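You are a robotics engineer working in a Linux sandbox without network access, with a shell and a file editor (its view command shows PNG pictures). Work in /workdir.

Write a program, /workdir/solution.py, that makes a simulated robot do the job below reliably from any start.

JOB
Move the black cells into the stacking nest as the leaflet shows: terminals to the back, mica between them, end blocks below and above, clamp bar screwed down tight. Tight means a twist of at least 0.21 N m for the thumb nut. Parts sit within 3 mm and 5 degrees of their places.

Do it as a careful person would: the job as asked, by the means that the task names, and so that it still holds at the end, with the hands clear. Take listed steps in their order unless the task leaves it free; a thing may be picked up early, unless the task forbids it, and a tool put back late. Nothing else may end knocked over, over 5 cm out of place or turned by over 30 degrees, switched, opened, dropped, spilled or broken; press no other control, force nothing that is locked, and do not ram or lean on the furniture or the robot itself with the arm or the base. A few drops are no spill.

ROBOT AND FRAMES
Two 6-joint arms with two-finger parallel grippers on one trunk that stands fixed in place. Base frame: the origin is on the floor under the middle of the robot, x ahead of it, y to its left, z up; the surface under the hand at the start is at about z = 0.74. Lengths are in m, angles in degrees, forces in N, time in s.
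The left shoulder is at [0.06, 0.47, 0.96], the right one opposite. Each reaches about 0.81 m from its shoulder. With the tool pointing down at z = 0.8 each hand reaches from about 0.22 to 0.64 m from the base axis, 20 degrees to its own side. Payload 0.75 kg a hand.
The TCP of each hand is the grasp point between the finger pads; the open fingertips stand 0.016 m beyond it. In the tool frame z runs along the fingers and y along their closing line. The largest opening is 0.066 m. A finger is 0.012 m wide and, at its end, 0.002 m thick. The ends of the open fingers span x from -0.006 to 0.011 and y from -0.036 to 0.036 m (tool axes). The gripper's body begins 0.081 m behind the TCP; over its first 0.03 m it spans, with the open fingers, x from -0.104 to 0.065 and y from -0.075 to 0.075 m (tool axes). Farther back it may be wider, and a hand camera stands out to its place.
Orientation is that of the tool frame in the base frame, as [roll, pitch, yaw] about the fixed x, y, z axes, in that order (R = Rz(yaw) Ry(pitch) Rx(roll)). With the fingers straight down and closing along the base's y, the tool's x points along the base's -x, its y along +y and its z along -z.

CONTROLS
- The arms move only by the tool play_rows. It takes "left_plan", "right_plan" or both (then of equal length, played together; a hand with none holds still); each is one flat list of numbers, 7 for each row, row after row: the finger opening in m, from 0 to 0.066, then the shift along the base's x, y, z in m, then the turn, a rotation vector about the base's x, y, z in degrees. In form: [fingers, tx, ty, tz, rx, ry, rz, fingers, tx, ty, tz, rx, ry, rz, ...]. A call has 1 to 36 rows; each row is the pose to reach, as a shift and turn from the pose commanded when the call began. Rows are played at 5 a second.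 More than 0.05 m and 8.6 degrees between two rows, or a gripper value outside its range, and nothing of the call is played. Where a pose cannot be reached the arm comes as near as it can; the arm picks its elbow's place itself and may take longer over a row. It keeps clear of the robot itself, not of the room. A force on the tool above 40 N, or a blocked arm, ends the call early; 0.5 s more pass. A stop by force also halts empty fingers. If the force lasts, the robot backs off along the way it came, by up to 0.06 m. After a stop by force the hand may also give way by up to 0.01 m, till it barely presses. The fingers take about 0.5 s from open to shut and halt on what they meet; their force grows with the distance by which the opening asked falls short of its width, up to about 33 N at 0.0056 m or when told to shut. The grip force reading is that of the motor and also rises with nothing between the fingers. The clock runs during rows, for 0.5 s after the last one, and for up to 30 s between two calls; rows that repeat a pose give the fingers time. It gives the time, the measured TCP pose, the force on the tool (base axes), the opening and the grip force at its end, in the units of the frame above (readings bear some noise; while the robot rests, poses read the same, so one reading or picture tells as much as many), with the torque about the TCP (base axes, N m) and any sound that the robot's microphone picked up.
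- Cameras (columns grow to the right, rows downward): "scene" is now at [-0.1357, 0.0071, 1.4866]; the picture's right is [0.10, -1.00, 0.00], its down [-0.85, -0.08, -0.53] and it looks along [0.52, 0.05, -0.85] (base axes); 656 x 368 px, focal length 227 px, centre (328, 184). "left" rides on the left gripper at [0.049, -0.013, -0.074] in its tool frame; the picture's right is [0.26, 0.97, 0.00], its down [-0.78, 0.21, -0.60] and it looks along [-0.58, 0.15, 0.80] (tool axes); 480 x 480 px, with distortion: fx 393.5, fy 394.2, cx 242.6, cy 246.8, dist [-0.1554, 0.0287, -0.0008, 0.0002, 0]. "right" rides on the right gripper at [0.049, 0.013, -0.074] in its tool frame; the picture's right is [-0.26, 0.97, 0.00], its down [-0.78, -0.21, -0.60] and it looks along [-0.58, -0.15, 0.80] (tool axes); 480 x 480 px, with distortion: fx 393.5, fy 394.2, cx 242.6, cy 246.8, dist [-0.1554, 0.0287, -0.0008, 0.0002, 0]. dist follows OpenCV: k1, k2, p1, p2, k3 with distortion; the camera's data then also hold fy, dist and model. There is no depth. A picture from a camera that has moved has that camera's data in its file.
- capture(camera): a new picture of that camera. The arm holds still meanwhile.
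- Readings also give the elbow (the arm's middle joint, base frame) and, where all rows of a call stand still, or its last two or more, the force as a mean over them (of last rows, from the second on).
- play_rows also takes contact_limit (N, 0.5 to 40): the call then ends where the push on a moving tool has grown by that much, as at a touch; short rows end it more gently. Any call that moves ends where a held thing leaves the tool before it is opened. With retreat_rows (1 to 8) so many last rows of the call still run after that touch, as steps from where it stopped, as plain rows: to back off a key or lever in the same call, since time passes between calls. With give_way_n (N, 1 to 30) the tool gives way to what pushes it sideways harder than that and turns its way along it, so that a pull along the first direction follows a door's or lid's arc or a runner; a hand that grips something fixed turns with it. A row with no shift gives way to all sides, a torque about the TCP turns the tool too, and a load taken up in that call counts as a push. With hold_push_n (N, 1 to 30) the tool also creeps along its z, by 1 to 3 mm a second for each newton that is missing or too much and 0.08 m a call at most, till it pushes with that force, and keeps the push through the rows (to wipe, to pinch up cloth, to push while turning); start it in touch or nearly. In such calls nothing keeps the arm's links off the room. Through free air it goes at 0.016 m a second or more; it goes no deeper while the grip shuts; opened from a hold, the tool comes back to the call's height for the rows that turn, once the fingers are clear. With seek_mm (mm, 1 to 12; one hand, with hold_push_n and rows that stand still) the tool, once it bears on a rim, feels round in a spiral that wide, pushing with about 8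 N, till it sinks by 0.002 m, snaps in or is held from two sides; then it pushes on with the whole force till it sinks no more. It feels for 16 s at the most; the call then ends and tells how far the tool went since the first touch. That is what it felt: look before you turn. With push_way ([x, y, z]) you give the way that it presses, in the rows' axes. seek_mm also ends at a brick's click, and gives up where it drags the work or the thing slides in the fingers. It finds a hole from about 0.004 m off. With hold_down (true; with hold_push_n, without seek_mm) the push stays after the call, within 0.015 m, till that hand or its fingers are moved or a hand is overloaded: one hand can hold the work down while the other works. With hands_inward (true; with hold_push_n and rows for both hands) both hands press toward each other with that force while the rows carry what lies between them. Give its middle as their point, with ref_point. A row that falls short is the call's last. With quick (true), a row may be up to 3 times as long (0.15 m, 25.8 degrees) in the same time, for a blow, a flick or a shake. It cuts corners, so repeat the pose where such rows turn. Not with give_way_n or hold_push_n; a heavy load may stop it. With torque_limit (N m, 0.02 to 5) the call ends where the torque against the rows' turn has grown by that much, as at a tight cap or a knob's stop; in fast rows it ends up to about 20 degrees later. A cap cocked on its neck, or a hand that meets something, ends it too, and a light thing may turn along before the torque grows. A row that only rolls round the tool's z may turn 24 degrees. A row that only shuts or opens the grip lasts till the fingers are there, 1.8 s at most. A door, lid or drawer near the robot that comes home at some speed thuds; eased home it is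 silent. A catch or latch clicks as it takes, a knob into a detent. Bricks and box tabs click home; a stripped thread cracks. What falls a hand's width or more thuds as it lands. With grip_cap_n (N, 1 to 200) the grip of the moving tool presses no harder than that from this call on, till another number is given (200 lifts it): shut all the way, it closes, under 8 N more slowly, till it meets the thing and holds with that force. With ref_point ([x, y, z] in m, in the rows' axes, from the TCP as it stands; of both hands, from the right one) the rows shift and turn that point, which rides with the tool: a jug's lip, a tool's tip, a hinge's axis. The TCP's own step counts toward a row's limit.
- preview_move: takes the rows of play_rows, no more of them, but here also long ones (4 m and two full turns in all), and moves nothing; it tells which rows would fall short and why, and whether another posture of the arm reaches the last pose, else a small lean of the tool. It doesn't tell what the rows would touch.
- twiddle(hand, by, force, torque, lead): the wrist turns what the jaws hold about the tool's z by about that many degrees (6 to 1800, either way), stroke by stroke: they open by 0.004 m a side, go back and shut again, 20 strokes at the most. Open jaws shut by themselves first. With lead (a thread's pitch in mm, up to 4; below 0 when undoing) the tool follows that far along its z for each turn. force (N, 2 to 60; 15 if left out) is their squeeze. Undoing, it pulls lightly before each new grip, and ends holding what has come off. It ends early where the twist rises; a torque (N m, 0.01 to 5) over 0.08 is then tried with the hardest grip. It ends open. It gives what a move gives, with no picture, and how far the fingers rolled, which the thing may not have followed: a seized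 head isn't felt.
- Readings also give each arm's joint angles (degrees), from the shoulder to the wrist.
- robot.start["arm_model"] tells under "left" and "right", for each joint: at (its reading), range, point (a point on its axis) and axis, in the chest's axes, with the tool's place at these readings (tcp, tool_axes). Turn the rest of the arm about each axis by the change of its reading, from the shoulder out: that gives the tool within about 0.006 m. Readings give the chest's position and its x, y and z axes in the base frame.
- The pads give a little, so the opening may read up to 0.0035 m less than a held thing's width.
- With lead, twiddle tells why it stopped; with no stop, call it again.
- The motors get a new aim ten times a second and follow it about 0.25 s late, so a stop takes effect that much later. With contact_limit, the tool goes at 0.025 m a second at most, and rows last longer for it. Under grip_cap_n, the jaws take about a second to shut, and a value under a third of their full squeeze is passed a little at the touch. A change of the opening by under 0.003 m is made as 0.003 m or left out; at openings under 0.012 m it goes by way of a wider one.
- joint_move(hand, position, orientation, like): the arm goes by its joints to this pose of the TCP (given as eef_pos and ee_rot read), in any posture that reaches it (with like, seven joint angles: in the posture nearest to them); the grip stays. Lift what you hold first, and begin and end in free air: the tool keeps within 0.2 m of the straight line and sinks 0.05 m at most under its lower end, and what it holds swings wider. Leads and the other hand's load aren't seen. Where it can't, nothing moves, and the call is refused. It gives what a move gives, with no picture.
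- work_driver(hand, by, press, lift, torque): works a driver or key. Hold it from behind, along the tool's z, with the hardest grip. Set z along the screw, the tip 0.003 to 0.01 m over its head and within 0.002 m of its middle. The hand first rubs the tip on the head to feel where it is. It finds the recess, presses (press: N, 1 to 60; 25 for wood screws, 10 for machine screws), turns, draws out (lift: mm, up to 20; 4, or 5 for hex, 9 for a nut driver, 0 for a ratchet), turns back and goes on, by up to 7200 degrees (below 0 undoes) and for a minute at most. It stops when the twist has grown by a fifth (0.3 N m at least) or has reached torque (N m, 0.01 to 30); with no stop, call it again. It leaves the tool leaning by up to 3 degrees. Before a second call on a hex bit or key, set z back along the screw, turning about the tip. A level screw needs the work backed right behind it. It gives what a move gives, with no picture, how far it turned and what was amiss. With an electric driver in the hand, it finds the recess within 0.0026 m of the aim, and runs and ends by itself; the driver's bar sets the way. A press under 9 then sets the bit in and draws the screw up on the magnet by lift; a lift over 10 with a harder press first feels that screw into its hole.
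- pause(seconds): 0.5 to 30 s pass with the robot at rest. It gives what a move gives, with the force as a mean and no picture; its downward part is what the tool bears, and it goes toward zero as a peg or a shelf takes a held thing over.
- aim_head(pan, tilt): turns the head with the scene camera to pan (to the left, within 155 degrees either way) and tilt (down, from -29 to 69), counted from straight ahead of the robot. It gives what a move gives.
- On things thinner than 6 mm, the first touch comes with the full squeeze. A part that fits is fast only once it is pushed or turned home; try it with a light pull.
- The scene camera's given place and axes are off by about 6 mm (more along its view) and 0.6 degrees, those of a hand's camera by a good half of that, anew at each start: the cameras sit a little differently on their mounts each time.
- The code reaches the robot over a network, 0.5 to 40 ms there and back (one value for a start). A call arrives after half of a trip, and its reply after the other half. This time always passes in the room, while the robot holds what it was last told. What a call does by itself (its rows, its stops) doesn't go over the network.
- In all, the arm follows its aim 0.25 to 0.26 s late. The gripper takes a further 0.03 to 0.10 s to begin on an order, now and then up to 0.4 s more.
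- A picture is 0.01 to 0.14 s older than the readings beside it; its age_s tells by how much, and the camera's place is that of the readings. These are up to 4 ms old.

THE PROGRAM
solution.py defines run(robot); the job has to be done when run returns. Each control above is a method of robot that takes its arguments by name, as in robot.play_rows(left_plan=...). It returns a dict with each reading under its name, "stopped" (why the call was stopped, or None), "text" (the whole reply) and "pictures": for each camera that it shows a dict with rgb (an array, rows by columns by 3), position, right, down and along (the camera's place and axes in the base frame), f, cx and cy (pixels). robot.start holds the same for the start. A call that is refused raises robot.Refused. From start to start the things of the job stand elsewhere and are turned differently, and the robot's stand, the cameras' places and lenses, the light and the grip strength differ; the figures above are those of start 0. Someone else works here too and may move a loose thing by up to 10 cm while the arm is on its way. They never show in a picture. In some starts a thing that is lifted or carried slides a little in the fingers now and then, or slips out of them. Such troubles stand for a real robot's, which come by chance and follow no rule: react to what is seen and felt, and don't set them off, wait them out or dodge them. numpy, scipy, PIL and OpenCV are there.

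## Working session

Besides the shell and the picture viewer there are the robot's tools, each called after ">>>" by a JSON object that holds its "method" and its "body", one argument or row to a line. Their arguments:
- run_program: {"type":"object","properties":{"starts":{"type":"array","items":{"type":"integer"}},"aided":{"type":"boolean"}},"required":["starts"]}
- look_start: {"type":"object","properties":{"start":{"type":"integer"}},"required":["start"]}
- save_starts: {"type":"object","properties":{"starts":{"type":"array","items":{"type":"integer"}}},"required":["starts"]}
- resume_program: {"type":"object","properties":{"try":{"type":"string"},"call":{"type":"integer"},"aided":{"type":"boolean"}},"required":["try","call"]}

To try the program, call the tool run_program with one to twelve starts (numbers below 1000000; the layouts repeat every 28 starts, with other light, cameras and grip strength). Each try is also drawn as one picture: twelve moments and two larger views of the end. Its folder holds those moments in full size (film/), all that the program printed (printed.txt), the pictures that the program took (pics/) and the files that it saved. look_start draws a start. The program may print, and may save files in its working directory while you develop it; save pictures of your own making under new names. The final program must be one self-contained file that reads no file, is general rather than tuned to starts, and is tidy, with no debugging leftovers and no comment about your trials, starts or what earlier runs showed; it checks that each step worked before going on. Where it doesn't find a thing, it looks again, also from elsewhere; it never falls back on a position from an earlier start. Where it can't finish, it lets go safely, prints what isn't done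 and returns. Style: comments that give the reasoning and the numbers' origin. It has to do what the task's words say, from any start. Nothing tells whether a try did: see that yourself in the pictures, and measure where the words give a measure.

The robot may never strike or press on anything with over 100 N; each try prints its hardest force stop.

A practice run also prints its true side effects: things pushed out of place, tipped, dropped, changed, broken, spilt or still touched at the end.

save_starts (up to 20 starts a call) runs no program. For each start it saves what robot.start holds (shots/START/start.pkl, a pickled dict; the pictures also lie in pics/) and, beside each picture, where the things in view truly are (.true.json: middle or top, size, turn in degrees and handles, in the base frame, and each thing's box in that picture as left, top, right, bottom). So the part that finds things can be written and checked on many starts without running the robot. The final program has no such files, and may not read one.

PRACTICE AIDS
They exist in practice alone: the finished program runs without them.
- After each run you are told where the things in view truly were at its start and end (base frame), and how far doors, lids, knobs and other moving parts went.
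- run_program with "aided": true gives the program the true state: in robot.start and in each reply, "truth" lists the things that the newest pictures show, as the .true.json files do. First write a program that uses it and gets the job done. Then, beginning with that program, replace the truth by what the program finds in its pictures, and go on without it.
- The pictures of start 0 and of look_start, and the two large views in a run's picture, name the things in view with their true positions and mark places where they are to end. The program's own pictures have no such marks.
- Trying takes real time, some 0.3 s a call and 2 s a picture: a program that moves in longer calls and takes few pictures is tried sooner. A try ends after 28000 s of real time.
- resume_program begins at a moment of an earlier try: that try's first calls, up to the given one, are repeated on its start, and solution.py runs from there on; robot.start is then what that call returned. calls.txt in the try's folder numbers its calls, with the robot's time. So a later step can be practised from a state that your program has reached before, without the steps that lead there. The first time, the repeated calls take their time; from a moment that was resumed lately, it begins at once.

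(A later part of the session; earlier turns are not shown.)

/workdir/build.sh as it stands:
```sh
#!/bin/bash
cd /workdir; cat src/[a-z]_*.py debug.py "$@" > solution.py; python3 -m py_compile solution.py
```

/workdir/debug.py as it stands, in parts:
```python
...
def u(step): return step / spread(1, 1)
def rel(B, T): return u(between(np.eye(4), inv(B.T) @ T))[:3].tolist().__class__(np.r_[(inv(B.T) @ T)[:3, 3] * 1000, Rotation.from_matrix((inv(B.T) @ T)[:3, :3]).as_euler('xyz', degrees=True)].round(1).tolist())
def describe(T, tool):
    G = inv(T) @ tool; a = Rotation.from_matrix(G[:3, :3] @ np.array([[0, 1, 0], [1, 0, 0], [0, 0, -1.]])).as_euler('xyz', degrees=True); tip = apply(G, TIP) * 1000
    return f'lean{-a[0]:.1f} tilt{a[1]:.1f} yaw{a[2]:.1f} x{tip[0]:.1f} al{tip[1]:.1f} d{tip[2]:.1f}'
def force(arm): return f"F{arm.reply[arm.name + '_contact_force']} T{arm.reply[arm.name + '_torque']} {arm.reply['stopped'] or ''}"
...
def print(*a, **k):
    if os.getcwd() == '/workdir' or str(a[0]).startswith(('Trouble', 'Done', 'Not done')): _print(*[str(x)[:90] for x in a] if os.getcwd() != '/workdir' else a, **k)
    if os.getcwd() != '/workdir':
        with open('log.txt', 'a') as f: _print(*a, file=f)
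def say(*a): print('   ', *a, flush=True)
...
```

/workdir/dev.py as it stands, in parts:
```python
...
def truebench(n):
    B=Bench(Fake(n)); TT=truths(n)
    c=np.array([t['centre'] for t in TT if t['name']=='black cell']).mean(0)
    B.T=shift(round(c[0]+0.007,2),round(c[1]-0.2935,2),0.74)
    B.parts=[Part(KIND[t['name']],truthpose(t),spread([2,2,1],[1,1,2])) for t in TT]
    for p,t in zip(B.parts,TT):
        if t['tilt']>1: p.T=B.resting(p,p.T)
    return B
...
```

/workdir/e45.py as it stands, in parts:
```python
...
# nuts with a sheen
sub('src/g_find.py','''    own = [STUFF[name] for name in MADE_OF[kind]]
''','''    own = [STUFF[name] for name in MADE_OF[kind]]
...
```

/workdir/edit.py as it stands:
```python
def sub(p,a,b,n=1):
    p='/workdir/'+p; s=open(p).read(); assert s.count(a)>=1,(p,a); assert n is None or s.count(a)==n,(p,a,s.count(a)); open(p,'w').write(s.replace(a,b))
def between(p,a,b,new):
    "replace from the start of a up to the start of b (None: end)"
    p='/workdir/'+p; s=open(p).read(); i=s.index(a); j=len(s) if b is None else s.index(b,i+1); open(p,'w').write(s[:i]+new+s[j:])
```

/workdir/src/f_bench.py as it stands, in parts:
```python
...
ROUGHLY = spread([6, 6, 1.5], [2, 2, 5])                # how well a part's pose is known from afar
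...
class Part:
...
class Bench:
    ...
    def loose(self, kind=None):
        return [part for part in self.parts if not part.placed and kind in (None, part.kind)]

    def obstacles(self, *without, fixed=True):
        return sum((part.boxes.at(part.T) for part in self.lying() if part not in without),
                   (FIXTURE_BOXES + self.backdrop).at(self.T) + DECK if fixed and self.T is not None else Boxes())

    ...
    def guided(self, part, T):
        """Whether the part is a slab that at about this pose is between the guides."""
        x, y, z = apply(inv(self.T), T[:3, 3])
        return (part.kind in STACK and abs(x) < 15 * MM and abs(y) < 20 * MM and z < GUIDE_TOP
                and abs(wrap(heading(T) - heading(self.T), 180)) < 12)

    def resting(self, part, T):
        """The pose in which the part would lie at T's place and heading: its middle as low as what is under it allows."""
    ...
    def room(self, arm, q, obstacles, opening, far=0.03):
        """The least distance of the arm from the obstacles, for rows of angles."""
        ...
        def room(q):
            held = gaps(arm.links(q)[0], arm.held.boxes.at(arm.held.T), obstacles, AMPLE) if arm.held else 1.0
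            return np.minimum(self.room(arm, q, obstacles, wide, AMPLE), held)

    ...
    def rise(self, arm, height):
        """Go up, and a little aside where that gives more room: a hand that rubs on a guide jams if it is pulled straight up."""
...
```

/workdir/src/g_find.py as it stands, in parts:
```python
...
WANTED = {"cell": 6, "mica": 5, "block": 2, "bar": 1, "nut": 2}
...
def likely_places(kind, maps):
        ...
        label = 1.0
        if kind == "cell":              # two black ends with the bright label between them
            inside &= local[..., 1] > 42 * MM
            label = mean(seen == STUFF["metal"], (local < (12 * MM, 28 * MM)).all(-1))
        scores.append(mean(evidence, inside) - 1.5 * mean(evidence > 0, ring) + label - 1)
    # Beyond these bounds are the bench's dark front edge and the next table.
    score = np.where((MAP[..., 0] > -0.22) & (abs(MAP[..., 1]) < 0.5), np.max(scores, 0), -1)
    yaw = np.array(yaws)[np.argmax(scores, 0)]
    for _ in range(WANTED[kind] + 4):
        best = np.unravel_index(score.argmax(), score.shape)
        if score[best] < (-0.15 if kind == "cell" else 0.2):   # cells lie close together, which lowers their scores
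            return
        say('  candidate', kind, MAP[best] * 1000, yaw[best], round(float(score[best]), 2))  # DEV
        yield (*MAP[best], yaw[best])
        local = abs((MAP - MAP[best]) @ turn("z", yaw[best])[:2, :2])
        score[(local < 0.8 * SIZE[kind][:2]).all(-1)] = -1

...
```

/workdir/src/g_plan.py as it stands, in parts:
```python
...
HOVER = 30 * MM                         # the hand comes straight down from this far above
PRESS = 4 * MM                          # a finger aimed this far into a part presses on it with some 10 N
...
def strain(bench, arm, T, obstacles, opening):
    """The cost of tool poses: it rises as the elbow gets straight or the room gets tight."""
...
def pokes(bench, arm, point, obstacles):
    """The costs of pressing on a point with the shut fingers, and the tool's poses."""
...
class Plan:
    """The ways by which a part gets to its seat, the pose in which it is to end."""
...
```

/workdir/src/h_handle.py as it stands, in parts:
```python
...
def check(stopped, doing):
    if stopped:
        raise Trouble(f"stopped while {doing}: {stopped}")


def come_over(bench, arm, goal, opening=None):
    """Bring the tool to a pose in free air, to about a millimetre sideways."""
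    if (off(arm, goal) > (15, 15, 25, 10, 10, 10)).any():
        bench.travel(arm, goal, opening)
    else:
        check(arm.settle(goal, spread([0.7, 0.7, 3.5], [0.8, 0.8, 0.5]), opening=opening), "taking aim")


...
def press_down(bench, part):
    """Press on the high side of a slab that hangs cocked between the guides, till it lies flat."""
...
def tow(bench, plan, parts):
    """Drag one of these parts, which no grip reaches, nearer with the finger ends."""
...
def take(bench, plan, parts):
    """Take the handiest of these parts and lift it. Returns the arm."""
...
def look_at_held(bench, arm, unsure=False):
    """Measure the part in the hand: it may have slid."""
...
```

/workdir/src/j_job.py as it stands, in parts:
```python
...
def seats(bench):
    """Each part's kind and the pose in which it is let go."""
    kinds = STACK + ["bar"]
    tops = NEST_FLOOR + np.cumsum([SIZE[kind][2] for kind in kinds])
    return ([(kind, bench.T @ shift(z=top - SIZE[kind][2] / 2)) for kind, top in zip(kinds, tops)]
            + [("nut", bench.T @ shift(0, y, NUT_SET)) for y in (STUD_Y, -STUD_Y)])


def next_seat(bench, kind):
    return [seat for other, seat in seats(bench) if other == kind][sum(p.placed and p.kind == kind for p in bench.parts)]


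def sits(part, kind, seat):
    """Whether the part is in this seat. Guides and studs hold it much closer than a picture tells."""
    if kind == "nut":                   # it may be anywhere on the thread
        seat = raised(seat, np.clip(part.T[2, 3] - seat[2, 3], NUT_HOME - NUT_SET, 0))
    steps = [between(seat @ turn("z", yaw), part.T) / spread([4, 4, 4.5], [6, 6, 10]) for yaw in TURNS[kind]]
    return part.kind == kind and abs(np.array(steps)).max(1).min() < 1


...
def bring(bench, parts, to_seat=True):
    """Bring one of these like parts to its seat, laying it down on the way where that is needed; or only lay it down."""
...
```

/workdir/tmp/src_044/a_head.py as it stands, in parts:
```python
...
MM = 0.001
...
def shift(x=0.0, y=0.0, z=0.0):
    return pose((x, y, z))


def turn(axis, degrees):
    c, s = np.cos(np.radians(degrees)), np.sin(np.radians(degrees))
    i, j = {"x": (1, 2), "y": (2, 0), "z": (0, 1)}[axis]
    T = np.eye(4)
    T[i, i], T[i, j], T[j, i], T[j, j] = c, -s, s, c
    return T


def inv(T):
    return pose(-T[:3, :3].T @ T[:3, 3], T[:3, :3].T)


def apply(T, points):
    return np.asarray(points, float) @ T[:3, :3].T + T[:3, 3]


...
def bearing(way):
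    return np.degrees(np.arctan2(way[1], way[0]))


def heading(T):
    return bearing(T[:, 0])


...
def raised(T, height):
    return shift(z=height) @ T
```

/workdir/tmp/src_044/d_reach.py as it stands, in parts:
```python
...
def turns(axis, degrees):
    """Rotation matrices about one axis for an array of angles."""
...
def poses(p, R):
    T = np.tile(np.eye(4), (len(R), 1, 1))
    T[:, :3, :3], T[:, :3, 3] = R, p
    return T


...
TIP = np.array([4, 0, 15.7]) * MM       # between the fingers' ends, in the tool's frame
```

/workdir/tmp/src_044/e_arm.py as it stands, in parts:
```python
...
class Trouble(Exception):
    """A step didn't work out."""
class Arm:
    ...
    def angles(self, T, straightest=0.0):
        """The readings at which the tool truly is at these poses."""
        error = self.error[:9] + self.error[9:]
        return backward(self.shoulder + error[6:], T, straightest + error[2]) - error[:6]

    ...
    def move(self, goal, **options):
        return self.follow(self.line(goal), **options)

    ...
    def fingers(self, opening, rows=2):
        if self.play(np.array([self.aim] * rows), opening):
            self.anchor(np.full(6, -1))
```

View /workdir/tmp/a.png

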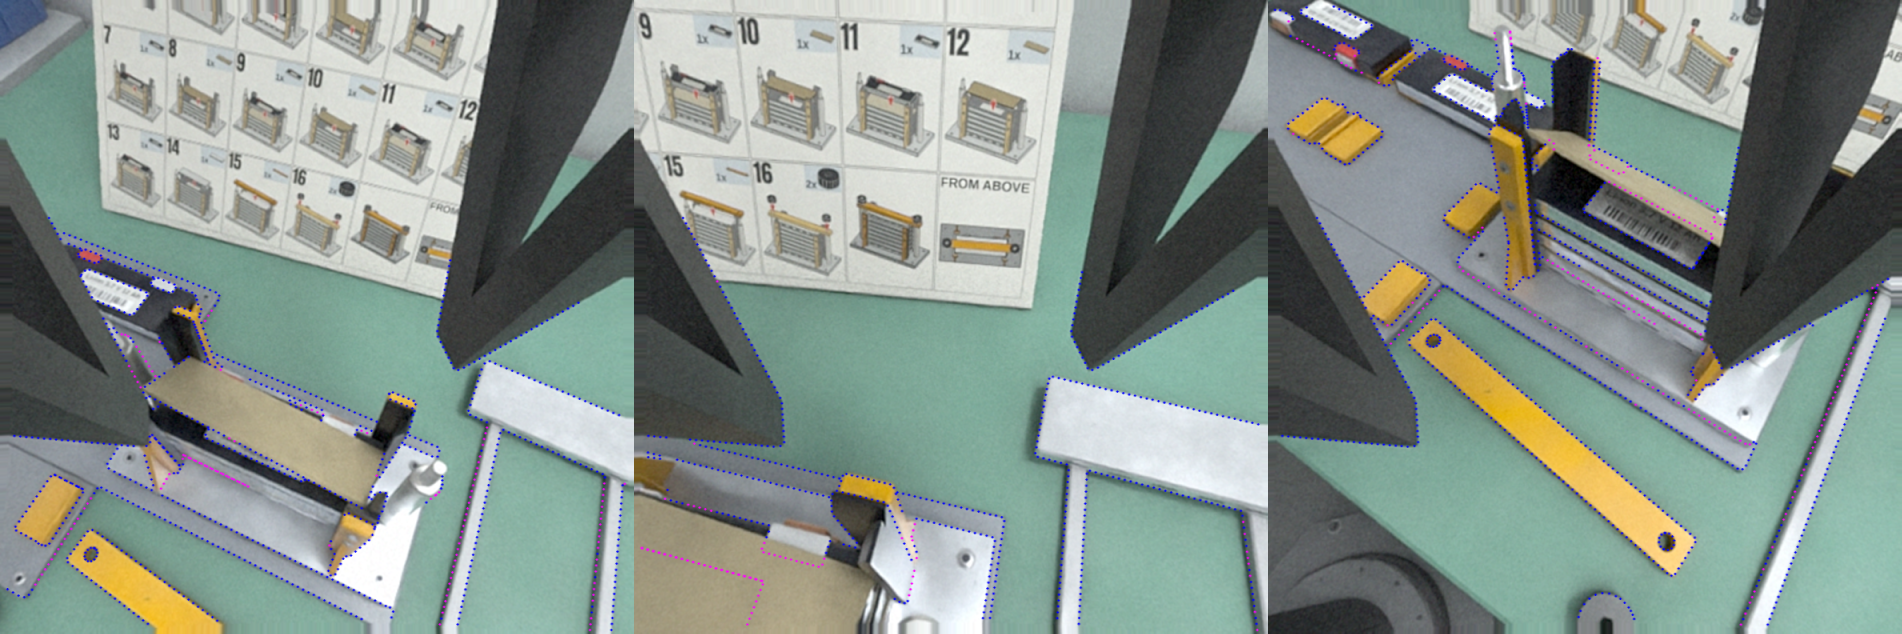

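```bash
cd /workdir; python - <<'E'
from edit import *
sub('src/g_find.py','range(WANTED[kind] + 4)','range(WANTED[kind] + 7)')
E
cat > t21.py <<'E'
exec(open('dev.py').read())
for n in (0,1,6,7,9,10,23,26):
    B=truebench(n); B.parts=[]; row=[]
    for k,(kind,seat) in enumerate(seats(B)[:13]):
        if k in (0,1,2,4,6,10,12):
          for side in (-1,1):
            part=Part(kind,seat@shift(side*4*MM,0,14*MM)@turn('y',side*33),ROUGHLY)
            point = apply(part.T, part.size * (0.3 * np.sign(part.T[2, 0]), 0, 0.5)); obstacles=B.obstacles()
            cost, tool, arm = min(((cost + 0.3 * tool[2, 2], tool, arm) for arm in B.arms
                           for cost, tool in zip(*pokes(B, arm, point, obstacles))), key=lambda choice: choice[0])
            ds=np.arange(0, point[2] - seat[2, 3] - part.size[2] / 2, 3 * MM)
            ok=[np.isfinite(strain(B,arm,raised(tool,-d)[None],obstacles,0.0)[0]) for d in ds]
            row.append(f'{k}{"b" if side<0 else "f"}:{cost:.1f}/{np.degrees(np.arccos(-tool[2,2])):.0f}/{sum(ok)}')
        p=Part(kind,seat,ROUGHLY); p.placed=True; B.parts.append(p)
    print(n,' '.join(row))
E
python t21.py
cat > ex38.py <<'E'
RESUME='/workdir/runs/044_start178/ck287.pkl'
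def STOP(B): return sum(p.placed for p in B.parts) >= 9 or max(a.reply['t'] for a in B.arms) > 1000
Bench.__init__ = lambda s, r: None
E
./build.sh ex38.py; sed -n 285,300p runs/044_start178/calls.txt | cut -c1-150
```

```text
0 0b:inf/0/0 0f:0.5/10/8 1b:inf/0/0 1f:0.5/5/4 2b:0.5/5/2 2f:0.3/5/8 4b:-0.3/10/7 4f:-0.3/10/7 6b:-0.3/10/8 6f:-0.3/10/8 10b:-0.3/15/8 10f:-0.3/10/8 12b:-0.3/15/8 12f:-0.3/15/8
1 0b:inf/0/0 0f:inf/0/0 1b:inf/0/0 1f:inf/0/0 2b:inf/0/0 2f:inf/0/0 4b:-0.1/25/4 4f:0.5/20/6 6b:-0.3/30/7 6f:-0.2/25/7 10b:-0.3/30/8 10f:-0.3/30/8 12b:-0.2/35/8 12f:-0.3/30/8
6 0b:inf/0/0 0f:0.3/10/8 1b:0.9/5/4 1f:0.2/10/8 2b:0.0/0/3 2f:0.0/0/3 4b:-0.3/0/8 4f:-0.3/0/8 6b:-0.3/5/8 6f:-0.3/0/8 10b:-0.3/5/8 10f:-0.3/0/8 12b:-0.3/5/8 12f:-0.3/5/8
7 0b:inf/0/0 0f:0.5/10/8 1b:1.2/0/2 1f:0.6/5/4 2b:0.0/0/3 2f:0.0/0/3 4b:-0.3/0/8 4f:-0.3/0/8 6b:-0.3/0/8 6f:-0.3/0/8 10b:-0.3/0/8 10f:-0.3/0/8 12b:-0.3/0/8 12f:-0.3/0/8
9 0b:0.7/15/8 0f:0.2/10/8 1b:0.3/5/8 1f:0.2/10/8 2b:0.0/0/3 2f:0.0/0/3 4b:-0.3/0/8 4f:-0.3/0/8 6b:-0.3/0/8 6f:-0.3/0/8 10b:-0.3/0/8 10f:-0.3/0/8 12b:-0.3/0/8 12f:-0.3/0/8
10 0b:0.7/15/8 0f:0.2/10/8 1b:0.3/5/8 1f:0.2/10/8 2b:0.0/0/3 2f:0.0/0/3 4b:-0.3/0/8 4f:-0.3/0/8 6b:-0.3/0/8 6f:-0.3/0/8 10b:-0.3/0/8 10f:-0.3/0/8 12b:-0.3/0/8 12f:-0.3/0/8
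23 0b:inf/0/0 0f:0.5/10/8 1b:1.2/0/2 1f:0.6/5/4 2b:0.0/0/3 2f:0.0/0/3 4b:-0.3/0/8 4f:-0.3/0/8 6b:-0.3/0/8 6f:-0.3/0/8 10b:-0.3/0/8 10f:-0.3/0/8 12b:-0.3/0/8 12f:-0.3/0/8
26 0b:0.9/15/8 0f:0.2/10/8 1b:0.4/10/5 1f:0.2/10/8 2b:0.5/10/5 2f:0.2/5/8 4b:-0.3/10/7 4f:-0.3/10/7 6b:-0.3/15/8 6f:-0.3/10/8 10b:-0.3/15/8 10f:-0.3/10/8 12b:-0.3/15/8 12f:-0.3/15/8
285 567.0 s play_rows
286 567.0 s capture
287 570.3 s play_rows
288 579.4 s play_rows
289 579.4 s capture
290 580.9 s play_rows
291 580.9 s capture
292 582.6 s play_rows
293 584.2 s play_rows
294 585.9 s play_rows
295 585.9 s capture
296 590.5 s play_rows
297 591.3 s joint_move
298 592.6 s play_rows
299 594.5 s play_rows
300 599.4 s play_rows
```

```bash
cd /workdir; cat > e46.py <<'E'
from edit import *
between('src/g_plan.py','def pokes(','class Plan:','''def pokes(bench, arm, point, obstacles, asides=(0,), rolls=(0, 180)):
    """The costs of pressing on a point with the shut fingers, and the tool's poses. It leans about toward the shoulder."""
    aside, lean, roll = np.array(list(itertools.product(asides, range(0, 56, 5), rolls))).T
    R = turns("z", bearing(point - arm.shoulder) + aside) @ turns("y", 180 - lean) @ turns("z", roll)
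    tools = poses(point - R @ TIP, R)
    return np.maximum(*(strain(bench, arm, raised(tools, h), obstacles, 0.0) for h in (-PRESS, HOVER))), tools


''')
between('src/h_handle.py','def press_down(','def tow(','''def press_down(bench, part):
    """Press on the high side of a slab that hangs cocked between the guides. Returns False if no hand gets there."""
    obstacles, flat = bench.obstacles(part), bench.resting(part, part.T)
    point = apply(part.T, part.size * (0.3 * np.sign(part.T[2, 0]), 0, 0.5))
    travel, choices = point[2] - flat[2, 3] - part.size[2] / 2, []
    for arm in bench.arms:              # best are upright fingers that can follow it all the way
        costs, tools = pokes(bench, arm, point, obstacles, range(-45, 46, 15), range(0, 360, 30))
        costs += tools[:, 2, 2] + np.minimum(strain(bench, arm, raised(tools, -travel), obstacles, 0.0), 2)
        choices.append((costs.min(), arm, tools[costs.argmin()]))
    cost, arm, tool = min(choices, key=lambda choice: choice[0])
    say('press', cost, arm.name, describe(flat, tool), rel(bench, part.T), arm.angles(tool))  # DEV
    if cost == np.inf:
        return False
    point_at(bench, arm, part, inv(part.T) @ tool)
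    for depth in np.arange(0, travel, 3 * MM):
        goal = raised(tool, -depth)
        if arm.borne > 20 or strain(bench, arm, goal[None], obstacles, 0.0)[0] == np.inf:
            break
        check(arm.move(goal, pace=0.4, free=False), f"pressing on the {part.kind}")
        say('pressed', round(depth * 1000), u(between(goal, arm.tool)), force(arm))  # DEV
    part.T, part.sd = flat, ROUGHLY
    check(bench.rise(arm, max(bench.T[2, 3] + 0.2 - arm.tool[2, 3], 15 * MM)), "leaving a part")
    return True


''')
between('src/j_job.py','        right_way = ','def bring(','''        right_way = part.kind == kind and (kind != "cell" or part.T[:3, 0] @ seat[:3, 0] > 0)
        cocked = bench.guided(part, part.T) and 0.2 < abs(part.T[2, 0]) < 0.8
        if not (right_way and cocked and presses < 2 and press_down(bench, part)):
            return sits(part, kind, seat)


''')
E
python e46.py; cat > t21.py <<'E'
exec(open('dev.py').read())
class Stop(Exception): pass
def point_at(*a): raise Stop
for n in (0,1,7,26):
    B=truebench(n); B.parts=[]; row=[]
    for k,(kind,seat) in enumerate(seats(B)[:13]):
        if k in (0,1,2,4,10):
          for side in (-1,1):
            part=Part(kind,seat@shift(side*4*MM,0,14*MM)@turn('y',side*33),ROUGHLY)
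            t=time.time()
            try: press_down(B,part)
            except Stop: pass
        p=Part(kind,seat,ROUGHLY); p.placed=True; B.parts.append(p)
    print(n,time.time()-t)
E
python t21.py | cut -c1-200; ./build.sh ex38.py
```

```text
    press -0.9396926207859083 left lean-10.3 tilt-17.2 yaw-46.2 x5.8 al0.0 d27.5 [-4.0, 0.0, 42.0, 0.0, -33.0, 0.0] [[-49.   58.8  55.1  14.5  50.3  77.9]]
    press -0.9659258262890682 left lean-7.6 tilt-13.0 yaw-46.3 x-5.8 al-0.0 d27.5 [4.0, 0.0, 42.0, 0.0, 33.0, 0.0] [[-48.8  59.7  52.1   9.9  56.   82. ]]
    press -0.965046805450415 left lean-0.0 tilt5.0 yaw150.4 x5.3 al-0.0 d28.4 [-4.0, 0.0, 55.0, 0.0, -33.0, 0.0] [[ -44.7   67.7   32.3    1.3   75.2 -105.4]]
    press -0.9947516466336027 left lean-2.5 tilt4.3 yaw-165.3 x-5.3 al0.0 d28.4 [4.0, 0.0, 55.0, 0.0, 33.0, 0.0] [[ -46.1   65.2   37.3    2.7   73.3 -151.4]]
    press -0.9592184287853329 left lean5.0 tilt-8.6 yaw30.9 x8.3 al0.0 d23.8 [-4.0, 0.0, 63.5, 0.0, -33.0, 0.0] [[-47.2  67.4  32.6   7.7  73.4  10.5]]
    press -0.9961946980917455 left lean2.5 tilt-4.3 yaw-30.5 x-8.3 al0.0 d23.8 [4.0, 0.0, 63.5, 0.0, 33.0, 0.0] [[-45.5  65.   36.7  -1.4  73.4  75.4]]
    press -0.984807753012208 left lean-0.0 tilt-10.0 yaw-29.4 x8.3 al0.0 d23.8 [-4.0, 0.0, 80.5, 0.0, -33.0, 0.0] [[-45.8  62.3  39.1   3.   68.9  72.8]]
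    press -0.9961946980917455 left lean-4.3 tilt2.5 yaw-165.5 x-8.3 al0.0 d23.8 [4.0, 0.0, 80.5, 0.0, 33.0, 0.0] [[ -45.4   62.5   38.4   -0.    74.1 -149.8]]
    press -0.9845580663812338 left lean-8.7 tilt-5.0 yaw-104.8 x8.3 al0.0 d23.8 [-4.0, 0.0, 131.5, 0.0, -33.0, 0.0] [[-44.6  58.3  37.    0.   74.7 149.8]]
    press -0.984807753012208 left lean8.7 tilt-5.0 yaw-15.2 x-8.3 al0.0 d23.8 [4.0, 0.0, 131.5, 0.0, 33.0, 0.0] [[-44.   57.9  37.5  -5.4  76.1  62.5]]
0 0.06837129592895508
    press -0.6191552892135305 left lean-50.0 tilt0.0 yaw-89.6 x5.8 al0.0 d27.5 [-4.0, 0.0, 42.0, 0.0, -33.0, 0.0] [[-56.8  71.7  43.   57.5  49.8  89.8]]
    press -0.8949962811255168 left lean-13.1 tilt21.5 yaw-162.9 x-5.8 al0.0 d27.5 [4.0, 0.0, 42.0, 0.0, 33.0, 0.0] [[ -49.6   70.7   33.1   16.6   56.3 -161.1]]
    press -0.8523179896634923 left lean16.1 tilt-25.7 yaw19.0 x5.3 al0.0 d28.4 [-4.0, 0.0, 55.0, 0.0, -33.0, 0.0] [[-50.2  70.5  32.1  21.   54.1  15.6]]
    press -0.8818710359500079 left lean-13.1 tilt21.5 yaw-162.8 x-5.3 al0.0 d28.4 [4.0, 0.0, 55.0, 0.0, 33.0, 0.0] [[ -49.6   69.7   32.2   16.3   58.  -160.5]]
    press -0.5659815954674792 left lean16.1 tilt-25.7 yaw19.2 x8.3 al0.0 d23.8 [-4.0, 0.0, 63.5, 0.0, -33.0, 0.0] [[-50.   70.9  30.5  20.7  55.3  16.1]]
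    press -0.7791137099785905 right lean0.0 tilt-30.0 yaw15.5 x-8.3 al0.0 d23.8 [4.0, 0.0, 63.5, 0.0, 33.0, 0.0] [[ 50.6  65.6  41.2 -22.   50.1 135.9]]
    press -0.6262370373332224 right lean0.0 tilt-35.0 yaw14.5 x8.3 al0.0 d23.8 [-4.0, 0.0, 80.5, 0.0, -33.0, 0.0] [[ 50.4  64.7  41.6 -27.1  47.5 139.8]]
    press -0.7791137085466611 left lean-0.0 tilt30.0 yaw164.5 x-8.3 al0.0 d23.8 [4.0, 0.0, 80.5, 0.0, 33.0, 0.0] [[ -50.6   64.3   40.4   21.4   52.1 -134.9]]
    press -0.7791137042508898 left lean-0.0 tilt30.0 yaw135.5 x8.3 al0.0 d23.8 [-4.0, 0.0, 131.5, 0.0, -33.0, 0.0] [[-44.1  60.4  37.9  -0.3  51.7 -89.5]]
    press -0.8314069186124368 left lean-0.0 tilt25.0 yaw134.5 x-8.3 al0.0 d23.8 [4.0, 0.0, 131.5, 0.0, 33.0, 0.0] [[-45.1  61.7  33.8  -0.2  59.5 -89.5]]
1 0.05360984802246094
    press -0.9396926207859083 left lean-10.3 tilt-17.2 yaw-46.1 x5.8 al-0.0 d27.5 [-4.0, 0.0, 42.0, 0.0, -33.0, 0.0] [[-49.6  46.3  79.2  18.   39.3  72.5]]
    press -0.9659258262890682 left lean-7.6 tilt-13.0 yaw-46.3 x-5.8 al-0.0 d27.5 [4.0, 0.0, 42.0, 0.0, 33.0, 0.0] [[-49.3  46.7  77.1  11.9  44.3  78.5]]
    press -0.9997608526762943 left lean-0.0 tilt0.0 yaw150.4 x5.3 al0.0 d28.4 [-4.0, 0.0, 55.0, 0.0, -33.0, 0.0] [[ -44.2   54.3   58.    -0.    67.7 -104.6]]
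    press -1.0 left lean-0.0 tilt0.0 yaw-150.4 x-5.3 al-0.0 d28.4 [4.0, 0.0, 55.0, 0.0, 33.0, 0.0] [[ -45.3   52.2   61.9   -0.    65.9 -164.9]]
    press -1.0 left lean-0.0 tilt0.0 yaw-149.4 x8.3 al-0.0 d23.8 [-4.0, 0.0, 63.5, 0.0, -33.0, 0.0] [[ -44.3   53.8   58.1   -0.    68.1 -164.9]]
    press -1.0 left lean0.0 tilt0.0 yaw29.4 x-8.3 al0.0 d23.8 [4.0, 0.0, 63.5, 0.0, 33.0, 0.0] [[-45.8  53.   59.6  -0.   67.4  14.9]]
    press -1.0 left lean0.0 tilt0.0 yaw-29.4 x8.3 al0.0 d23.8 [-4.0, 0.0, 80.5, 0.0, -33.0, 0.0] [[-44.8  53.5  55.2  -0.   71.3  74.6]]
    press -1.0 left lean-0.0 tilt0.0 yaw149.4 x-8.3 al0.0 d23.8 [4.0, 0.0, 80.5, 0.0, 33.0, 0.0] [[ -45.2   50.7   60.5   -0.    68.9 -104.6]]
    press -1.0 left lean0.0 tilt0.0 yaw0.6 x8.3 al0.0 d23.8 [-4.0, 0.0, 131.5, 0.0, -33.0, 0.0] [[-44.7  50.9  50.   -0.   79.2  44.7]]
    press -1.0 left lean0.0 tilt0.0 yaw-0.6 x-8.3 al0.0 d23.8 [4.0, 0.0, 131.5, 0.0, 33.0, 0.0] [[-46.   48.2  54.8  -0.   77.   44.7]]
7 0.06353521347045898
    press -0.8191520442889919 left lean-19.3 tilt29.8 yaw-137.7 x5.8 al-0.0 d27.5 [-4.0, 0.0, 42.0, 0.0, -33.0, 0.0] [[-47.4  58.1  62.1  40.8  45.6 159.8]]
    press -0.9396904153049565 left lean-10.3 tilt17.2 yaw-157.0 x-5.8 al0.0 d27.5 [4.0, 0.0, 42.0, 0.0, 33.0, 0.0] [[ -42.3   57.1   58.4   14.7   48.6 -162. ]]
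    press -0.8645136795229963 left lean5.0 tilt-8.6 yaw37.5 x5.3 al0.0 d28.4 [-4.0, 0.0, 55.0, 0.0, -33.0, 0.0] [[-40.6  68.5  31.2   7.7  73.7  10.6]]
    press -0.9961946980917455 left lean-2.5 tilt4.3 yaw-158.4 x-5.3 al0.0 d28.4 [4.0, 0.0, 55.0, 0.0, 33.0, 0.0] [[ -39.3   66.4   35.     2.7   74.4 -151.4]]
    press -0.954563821031708 left lean0.0 tilt-10.0 yaw-22.7 x8.3 al0.0 d23.8 [-4.0, 0.0, 63.5, 0.0, -33.0, 0.0] [[-39.1  64.8  37.7   3.   68.   72.7]]
    press -0.9961946980917455 left lean-5.0 tilt0.0 yaw-158.7 x-8.3 al0.0 d23.8 [4.0, 0.0, 63.5, 0.0, 33.0, 0.0] [[ -37.6   65.4   36.1   -2.7   74.2 -148.2]]
    press -0.984807753012208 left lean0.0 tilt-10.0 yaw-22.7 x8.3 al0.0 d23.8 [-4.0, 0.0, 80.5, 0.0, -33.0, 0.0] [[-39.1  63.8  36.4   3.   70.3  72.9]]
    press -0.9961946980917455 left lean-4.3 tilt2.5 yaw-158.6 x-8.3 al-0.0 d23.8 [4.0, 0.0, 80.5, 0.0, 33.0, 0.0] [[ -38.5   63.6   36.3   -0.    75.1 -149.8]]
    press -0.9658804811035765 left lean-0.0 tilt-15.0 yaw-67.7 x8.3 al0.0 d23.8 [-4.0, 0.0, 131.5, 0.0, -33.0, 0.0] [[-35.2  57.2  39.8  -8.5  70.5 124.5]]
    press -0.984807753012208 left lean-0.0 tilt-10.0 yaw-68.7 x-8.3 al0.0 d23.8 [4.0, 0.0, 131.5, 0.0, 33.0, 0.0] [[-37.1  57.8  37.8  -5.4  75.9 122.5]]
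26 0.0548553466796875
```

>>> {"method": "resume_program", "body": {
  "try": "044_start178",
  "call": 287
}}

```text
start 178: the program ran to its end; ended at 609 s after 22 calls; force stops 0; side effects: none; picture: runs/045_start178/film.png
truly, at the start (base frame, m): end block middle [0.352, -0.354, 0.756], turned -89.0 degrees; black cell middle [0.385, 0.057, 0.763], turned -90.0 degrees; mica strip middle [0.346, -0.534, 0.751], turned -82.0 degrees; black cell middle [0.471, 0.057, 0.763], turned 90.0 degrees; mica strip middle [0.428, -0.355, 0.751], turned -87.0 degrees; black cell middle [0.565, 0.057, 0.763], turned -90.0 degrees; mica strip middle [0.431, -0.529, 0.751], turned -90.0 degrees; black cell middle [0.385, 0.23, 0.763], turned -90.0 degrees; mica strip middle [0.51, -0.36, 0.751], turned -90.0 degrees; black cell middle [0.475, 0.23, 0.763], turned -90.0 degrees; mica strip middle [0.51, -0.535, 0.751], turned -89.0 degrees; black cell middle [0.561, 0.23, 0.763], turned 90.0 degrees; end block middle [0.609, -0.358, 0.756], turned -93.0 degrees; clamp bar middle [0.359, -0.152, 0.746], turned -96.0 degrees; thumb nut middle [0.306, -0.004, 0.749], turned 154.0 degrees; thumb nut middle [0.608, -0.23, 0.749], turned 2.0 degrees
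truly, at the end (base frame, m): end block middle [0.48, -0.151, 0.768], turned -90.0 degrees; black cell middle [0.482, -0.15, 0.781], turned -90.0 degrees; black cell middle [0.481, -0.149, 0.832], turned -90.0 degrees; mica strip middle [0.481, -0.149, 0.84], turned -90.0 degrees; black cell middle [0.565, 0.057, 0.763], turned -90.0 degrees; mica strip middle [0.431, -0.529, 0.751], turned -90.0 degrees; black cell middle [0.482, -0.149, 0.798], turned -90.0 degrees; mica strip middle [0.481, -0.149, 0.823], turned -90.0 degrees; black cell middle [0.481, -0.151, 0.815], turned -90.0 degrees; mica strip middle [0.48, -0.15, 0.789], turned -90.0 degrees; black cell middle [0.561, 0.23, 0.763], turned 90.0 degrees; end block middle [0.609, -0.358, 0.756], turned -93.0 degrees; clamp bar middle [0.359, -0.152, 0.746], turned -96.0 degrees; thumb nut middle [0.306, -0.004, 0.749], turned 154.0 degrees; thumb nut middle [0.295, -0.24, 0.749], turned 135.0 degrees; blue tube plug middle [0.538, 0.635, 0.747], turned -90.0 degrees
Not done: the nuts aren't both tight. A cell isn't in place. A mica isn't in place. A bloc
```

```bash
cd /workdir; cat > ex38.py <<'E'
RESUME='/workdir/runs/044_start178/ck339.pkl'
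_first=[True]
def STOP(B):
    if _first: _first.pop(); raise Trouble('test')
    return sum(p.placed for p in B.parts) >= 9 or max(a.reply['t'] for a in B.arms) > 1000
Bench.__init__ = lambda s, r: None
E
./build.sh ex38.py
```

```text
(no output)
```

>>> {"method": "resume_program", "body": {
  "try": "044_start178",
  "call": 339
}}

```text
start 178: the program ran to its end; ended at 773 s after 38 calls; force stops 0; side effects: none; picture: runs/046_start178/film.png
truly, at the start (base frame, m): end block middle [0.352, -0.354, 0.756], turned -89.0 degrees; black cell middle [0.385, 0.057, 0.763], turned -90.0 degrees; mica strip middle [0.346, -0.534, 0.751], turned -82.0 degrees; black cell middle [0.471, 0.057, 0.763], turned 90.0 degrees; mica strip middle [0.428, -0.355, 0.751], turned -87.0 degrees; black cell middle [0.565, 0.057, 0.763], turned -90.0 degrees; mica strip middle [0.431, -0.529, 0.751], turned -90.0 degrees; black cell middle [0.385, 0.23, 0.763], turned -90.0 degrees; mica strip middle [0.51, -0.36, 0.751], turned -90.0 degrees; black cell middle [0.475, 0.23, 0.763], turned -90.0 degrees; mica strip middle [0.51, -0.535, 0.751], turned -89.0 degrees; black cell middle [0.561, 0.23, 0.763], turned 90.0 degrees; end block middle [0.609, -0.358, 0.756], turned -93.0 degrees; clamp bar middle [0.359, -0.152, 0.746], turned -96.0 degrees; thumb nut middle [0.306, -0.004, 0.749], turned 154.0 degrees; thumb nut middle [0.608, -0.23, 0.749], turned 2.0 degrees
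truly, at the end (base frame, m): end block middle [0.48, -0.151, 0.768], turned -90.0 degrees; black cell middle [0.482, -0.15, 0.781], turned -90.0 degrees; mica strip middle [0.481, -0.149, 0.806], turned 90.0 degrees; black cell middle [0.481, -0.149, 0.832], turned -90.0 degrees; mica strip middle [0.321, -0.52, 0.741], turned 3.0 degrees; black cell middle [0.565, 0.057, 0.763], turned -90.0 degrees; mica strip middle [0.48, -0.15, 0.84], turned -90.0 degrees; black cell middle [0.482, -0.149, 0.798], turned -90.0 degrees; mica strip middle [0.481, -0.149, 0.823], turned -90.0 degrees; black cell middle [0.481, -0.151, 0.815], turned -90.0 degrees; mica strip middle [0.48, -0.15, 0.789], turned -90.0 degrees; black cell middle [0.561, 0.23, 0.763], turned 90.0 degrees; end block middle [0.609, -0.358, 0.756], turned -93.0 degrees; clamp bar middle [0.359, -0.152, 0.746], turned -96.0 degrees; thumb nut middle [0.306, -0.004, 0.749], turned 154.0 degrees; thumb nut middle [0.295, -0.24, 0.749], turned 135.0 degrees
Trouble: test
Not done: the nuts aren't both tight. A cell isn't in place. A mica isn't in place. A bloc
```

```bash
cd /workdir; grep -v -E "head |candidate|  fit" runs/046_start178/log.txt | cut -c1-200
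```

```text
CHECKPOINT 8 call 339 t=699.6,699.6 cpu=0
Trouble: test
  look0 c343 scene fix 678/826 d=[-0.1 -0.9  2.5 -0.  -0.2  0.1]
  look1 c345 left fix 162/181 d=[ 0.5  0.6  0.7  0.1 -0.3  0. ] | 148/178 d=[ 0.3  0.6  0.1 -0.1  2.7 -0.2]
  look2 c347 left fix 271/292 d=[-0.3 -0.3 -0.4 -0.   0.   0. ] | 107/111 d=[ 0.3  0.2 -0.   0.   0.9  0.2]
  look3 c349 left fix 638/739 d=[ 0.4  0.5 -0.7 -0.   0.2  0. ] | 19/26 d=[-0.6  0.7  0.  -0.1  0.1 -0. ]
  look4 c352 right fix 538/650 d=[ 0.3  0.3  0.1 -0.1  0.   0. ] | 23/26 d=[ 2.8 -2.4  0.1 -0.1  0.2 -0. ]
  look5 c354 right fix 195/278 d=[-0.4  0.   0.  -0.3 -0.   0.1] | 74/93 d=[-1.7 -0.  -1.8  0.1  0.9  1.4]
  look6 c356 right fix 174/230 d=[-0.5 -0.7 -0.1 -0.2  0.1 -0.1] | 105/112 d=[ 3.  -6.3 -0.3  0.   0.9 -0.5]
    missing []
CHECKPOINT 8 call 356 t=723.1,734.9 cpu=4
  look7 c358 right fix 68/117 d=[-0.9 -1.9 -0.9 -0.3 -0.1 -0. ] | 161/161 d=[-1.2 -0.8 -0.5  0.1  0.1 -0. ]
    take mica right lean-0.0 tilt0.0 yaw0.0 x-0.0 al-6.0 d-4.0 off [ 0.7  5.1 29.7  0.1  1.7  0.1]
  look8 c360 right fix 64/97 d=[-0.1  0.4  1.3 -0.   0.  -0.1] | 167/167 d=[ 0.3  0.7  0.9 -0.   0.  -0.1]
    take mica right lean-0.0 tilt0.0 yaw0.0 x0.0 al-6.0 d-4.0 off [ 0.3  0.5 19.9  0.1  0.2  0.1]
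    at grip [ 0.8  0.3  1.2 -0.1 -0.1  0.2] touch False F[0.4, 0.2, 1.7] T[0.01, 0.12, 0.04] 
    opening 0.051 32.4
  look9 c364 right fix 33/46 d=[-0.2  0.3  0.   0.1  0.1 -0. ] | 137/139 d=[-0.3 -0.1 -0.4  0.1 -0.1  0.1]
    held lean-0.0 tilt-0.1 yaw0.1 x0.1 al-5.7 d-3.7 at [-48.8, -379.0, 47.6, 0.2, -0.4, 0.0] 0.051
    to seat 0.1 [0. 0. 0. 0. 0.] fall 3
  look10 c366 right fix 388/411 d=[-0.2 -0.2 -0.4  0.2  0.1  0.1] | 166/167 d=[-0.  -0.   0.1 -0.  -0.2 -0.1]
    held lean-0.2 tilt-0.1 yaw0.0 x0.1 al-5.7 d-3.6 at [-1.8, 0.9, 164.4, 0.3, 0.1, 0.6] 0.051
  look11 c369 right fix 390/419 d=[-0.2  0.  -0.4  0.   0.   0. ] | 171/173 d=[ 0.  -0.   0.  -0.  -0.1 -0. ]
    held lean-0.3 tilt-0.1 yaw0.0 x0.1 al-5.7 d-3.6 at [-0.3, 0.4, 159.8, -0.1, -0.0, -0.1] 0.051
      lower [ 0.3 -0.7  0.2 -0.1 -0.1  0.1] F[0.5, 0.9, 2.2] T[-0.09, 0.07, -0.01] 
  look12 c371 right fix 481/518 d=[ 0.2  0.3  0.5  0.1 -0.   0. ] | 174/176 d=[ 0.1 -0.  -0.   0.   0.   0. ]
    held lean-0.2 tilt-0.1 yaw0.0 x0.1 al-5.8 d-3.6 at [0.2, -0.2, 138.8, 0.0, -0.1, 0.0] 0.051
    entered 14 15 [ 0.2 -0.2  0.9  0.  -0.1  0. ]
      lower [ 0.4 -0.1 -0.  -0.1 -0.   0.2] F[0.4, 0.9, 0.9] T[-0.1, 0.02, -0.04] 
    release [0.5, -0.3, 103.7, -0.1, 0.0, 0.2] F[0.4, 0.9, 0.9] T[-0.1, 0.02, -0.04]  room [10.1] [ 35.5  51.   57.9   2.3  71.3 128.7]
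  look13 c375 right fix 685/762 d=[-0.   0.1 -0.3 -0.   0.1 -0. ] | 98/101 d=[-0.1 -0.  -0.4  0.  -0.1  0.2]
    rests [-0.1, -0.0, 100.1, 0.0, -0.1, 0.2] 0.92
CHECKPOINT 9 call 376 t=723.1,768.2 cpu=11
Not done: the nuts aren't both tight. A cell isn't in place. A mica isn't in place. A block isn't in place. A bar isn't in place. A nut isn't in place.
```

```bash
cd /workdir; cat > ex38.py <<'E'
RESUME='/workdir/runs/044_start178/ck287.pkl'
_first=[True]
def STOP(B):
    if _first:
        _first.pop()
        seat=next_seat(B,'mica'); plan=Plan(B,'mica',seat)
        arm=take(B,plan,B.loose('mica')); part=arm.held
        flip=turn('z',180*round((heading(arm.tool@part.T)-heading(seat))/180))
        def at(x,y,z,tilt,yaw): return seat@shift(x*MM,y*MM,z*MM)@turn('z',yaw)@turn('y',tilt)@flip@inv(part.T)
        for _ in range(2):
            come_over(B,arm,at(-3,0,80,-41,0)); look_at_held(B,arm)
        say('room',B.room(arm,arm.angles(at(-3,0,19,-41,3)),B.obstacles(),0.062))
        for p in ((-3,0,50,-41,0),(-3,0,22,-41,0),(-3,0.8,19.5,-41,3),(-3,0.8,18.5,-41,3)):
            arm.move(at(*p),pace=0.4,free=False); look_at_held(B,arm)
        arm.fingers(0.063,3)
        raise Trouble('test')
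    return sum(p.placed for p in B.parts) >= 9 or max(a.reply['t'] for a in B.arms) > 1000
Bench.__init__ = lambda s, r: None
E
./build.sh ex38.py
```

```text
(no output)
```

>>> {"method": "resume_program", "body": {
  "try": "044_start178",
  "call": 287
}}

```text
start 178: the program ran to its end; ended at 762 s after 99 calls; force stops 0; side effects: none; picture: runs/047_start178/film.png
truly, at the start (base frame, m): end block middle [0.352, -0.354, 0.756], turned -89.0 degrees; black cell middle [0.385, 0.057, 0.763], turned -90.0 degrees; mica strip middle [0.346, -0.534, 0.751], turned -82.0 degrees; black cell middle [0.471, 0.057, 0.763], turned 90.0 degrees; mica strip middle [0.428, -0.355, 0.751], turned -87.0 degrees; black cell middle [0.565, 0.057, 0.763], turned -90.0 degrees; mica strip middle [0.431, -0.529, 0.751], turned -90.0 degrees; black cell middle [0.385, 0.23, 0.763], turned -90.0 degrees; mica strip middle [0.51, -0.36, 0.751], turned -90.0 degrees; black cell middle [0.475, 0.23, 0.763], turned -90.0 degrees; mica strip middle [0.51, -0.535, 0.751], turned -89.0 degrees; black cell middle [0.561, 0.23, 0.763], turned 90.0 degrees; end block middle [0.609, -0.358, 0.756], turned -93.0 degrees; clamp bar middle [0.359, -0.152, 0.746], turned -96.0 degrees; thumb nut middle [0.306, -0.004, 0.749], turned 154.0 degrees; thumb nut middle [0.608, -0.23, 0.749], turned 2.0 degrees
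truly, at the end (base frame, m): end block middle [0.48, -0.151, 0.768], turned -90.0 degrees; black cell middle [0.482, -0.15, 0.781], turned -90.0 degrees; mica strip middle [0.481, -0.149, 0.806], turned 90.0 degrees; black cell middle [0.482, -0.149, 0.832], turned -90.0 degrees; mica strip middle [0.48, -0.149, 0.84], turned -90.0 degrees; black cell middle [0.565, 0.057, 0.763], turned -90.0 degrees; mica strip middle [0.431, -0.529, 0.751], turned -90.0 degrees; black cell middle [0.482, -0.149, 0.798], turned -90.0 degrees; mica strip middle [0.481, -0.149, 0.823], turned -90.0 degrees; black cell middle [0.482, -0.151, 0.815], turned -90.0 degrees; mica strip middle [0.48, -0.15, 0.789], turned -90.0 degrees; black cell middle [0.561, 0.23, 0.763], turned 90.0 degrees; end block middle [0.609, -0.358, 0.756], turned -93.0 degrees; clamp bar middle [0.359, -0.152, 0.746], turned -96.0 degrees; thumb nut middle [0.306, -0.004, 0.749], turned 154.0 degrees; thumb nut middle [0.295, -0.24, 0.749], turned 135.0 degrees
Trouble: test
Not done: the nuts aren't both tight. A cell isn't in place. A mica isn't in place. A bloc
```

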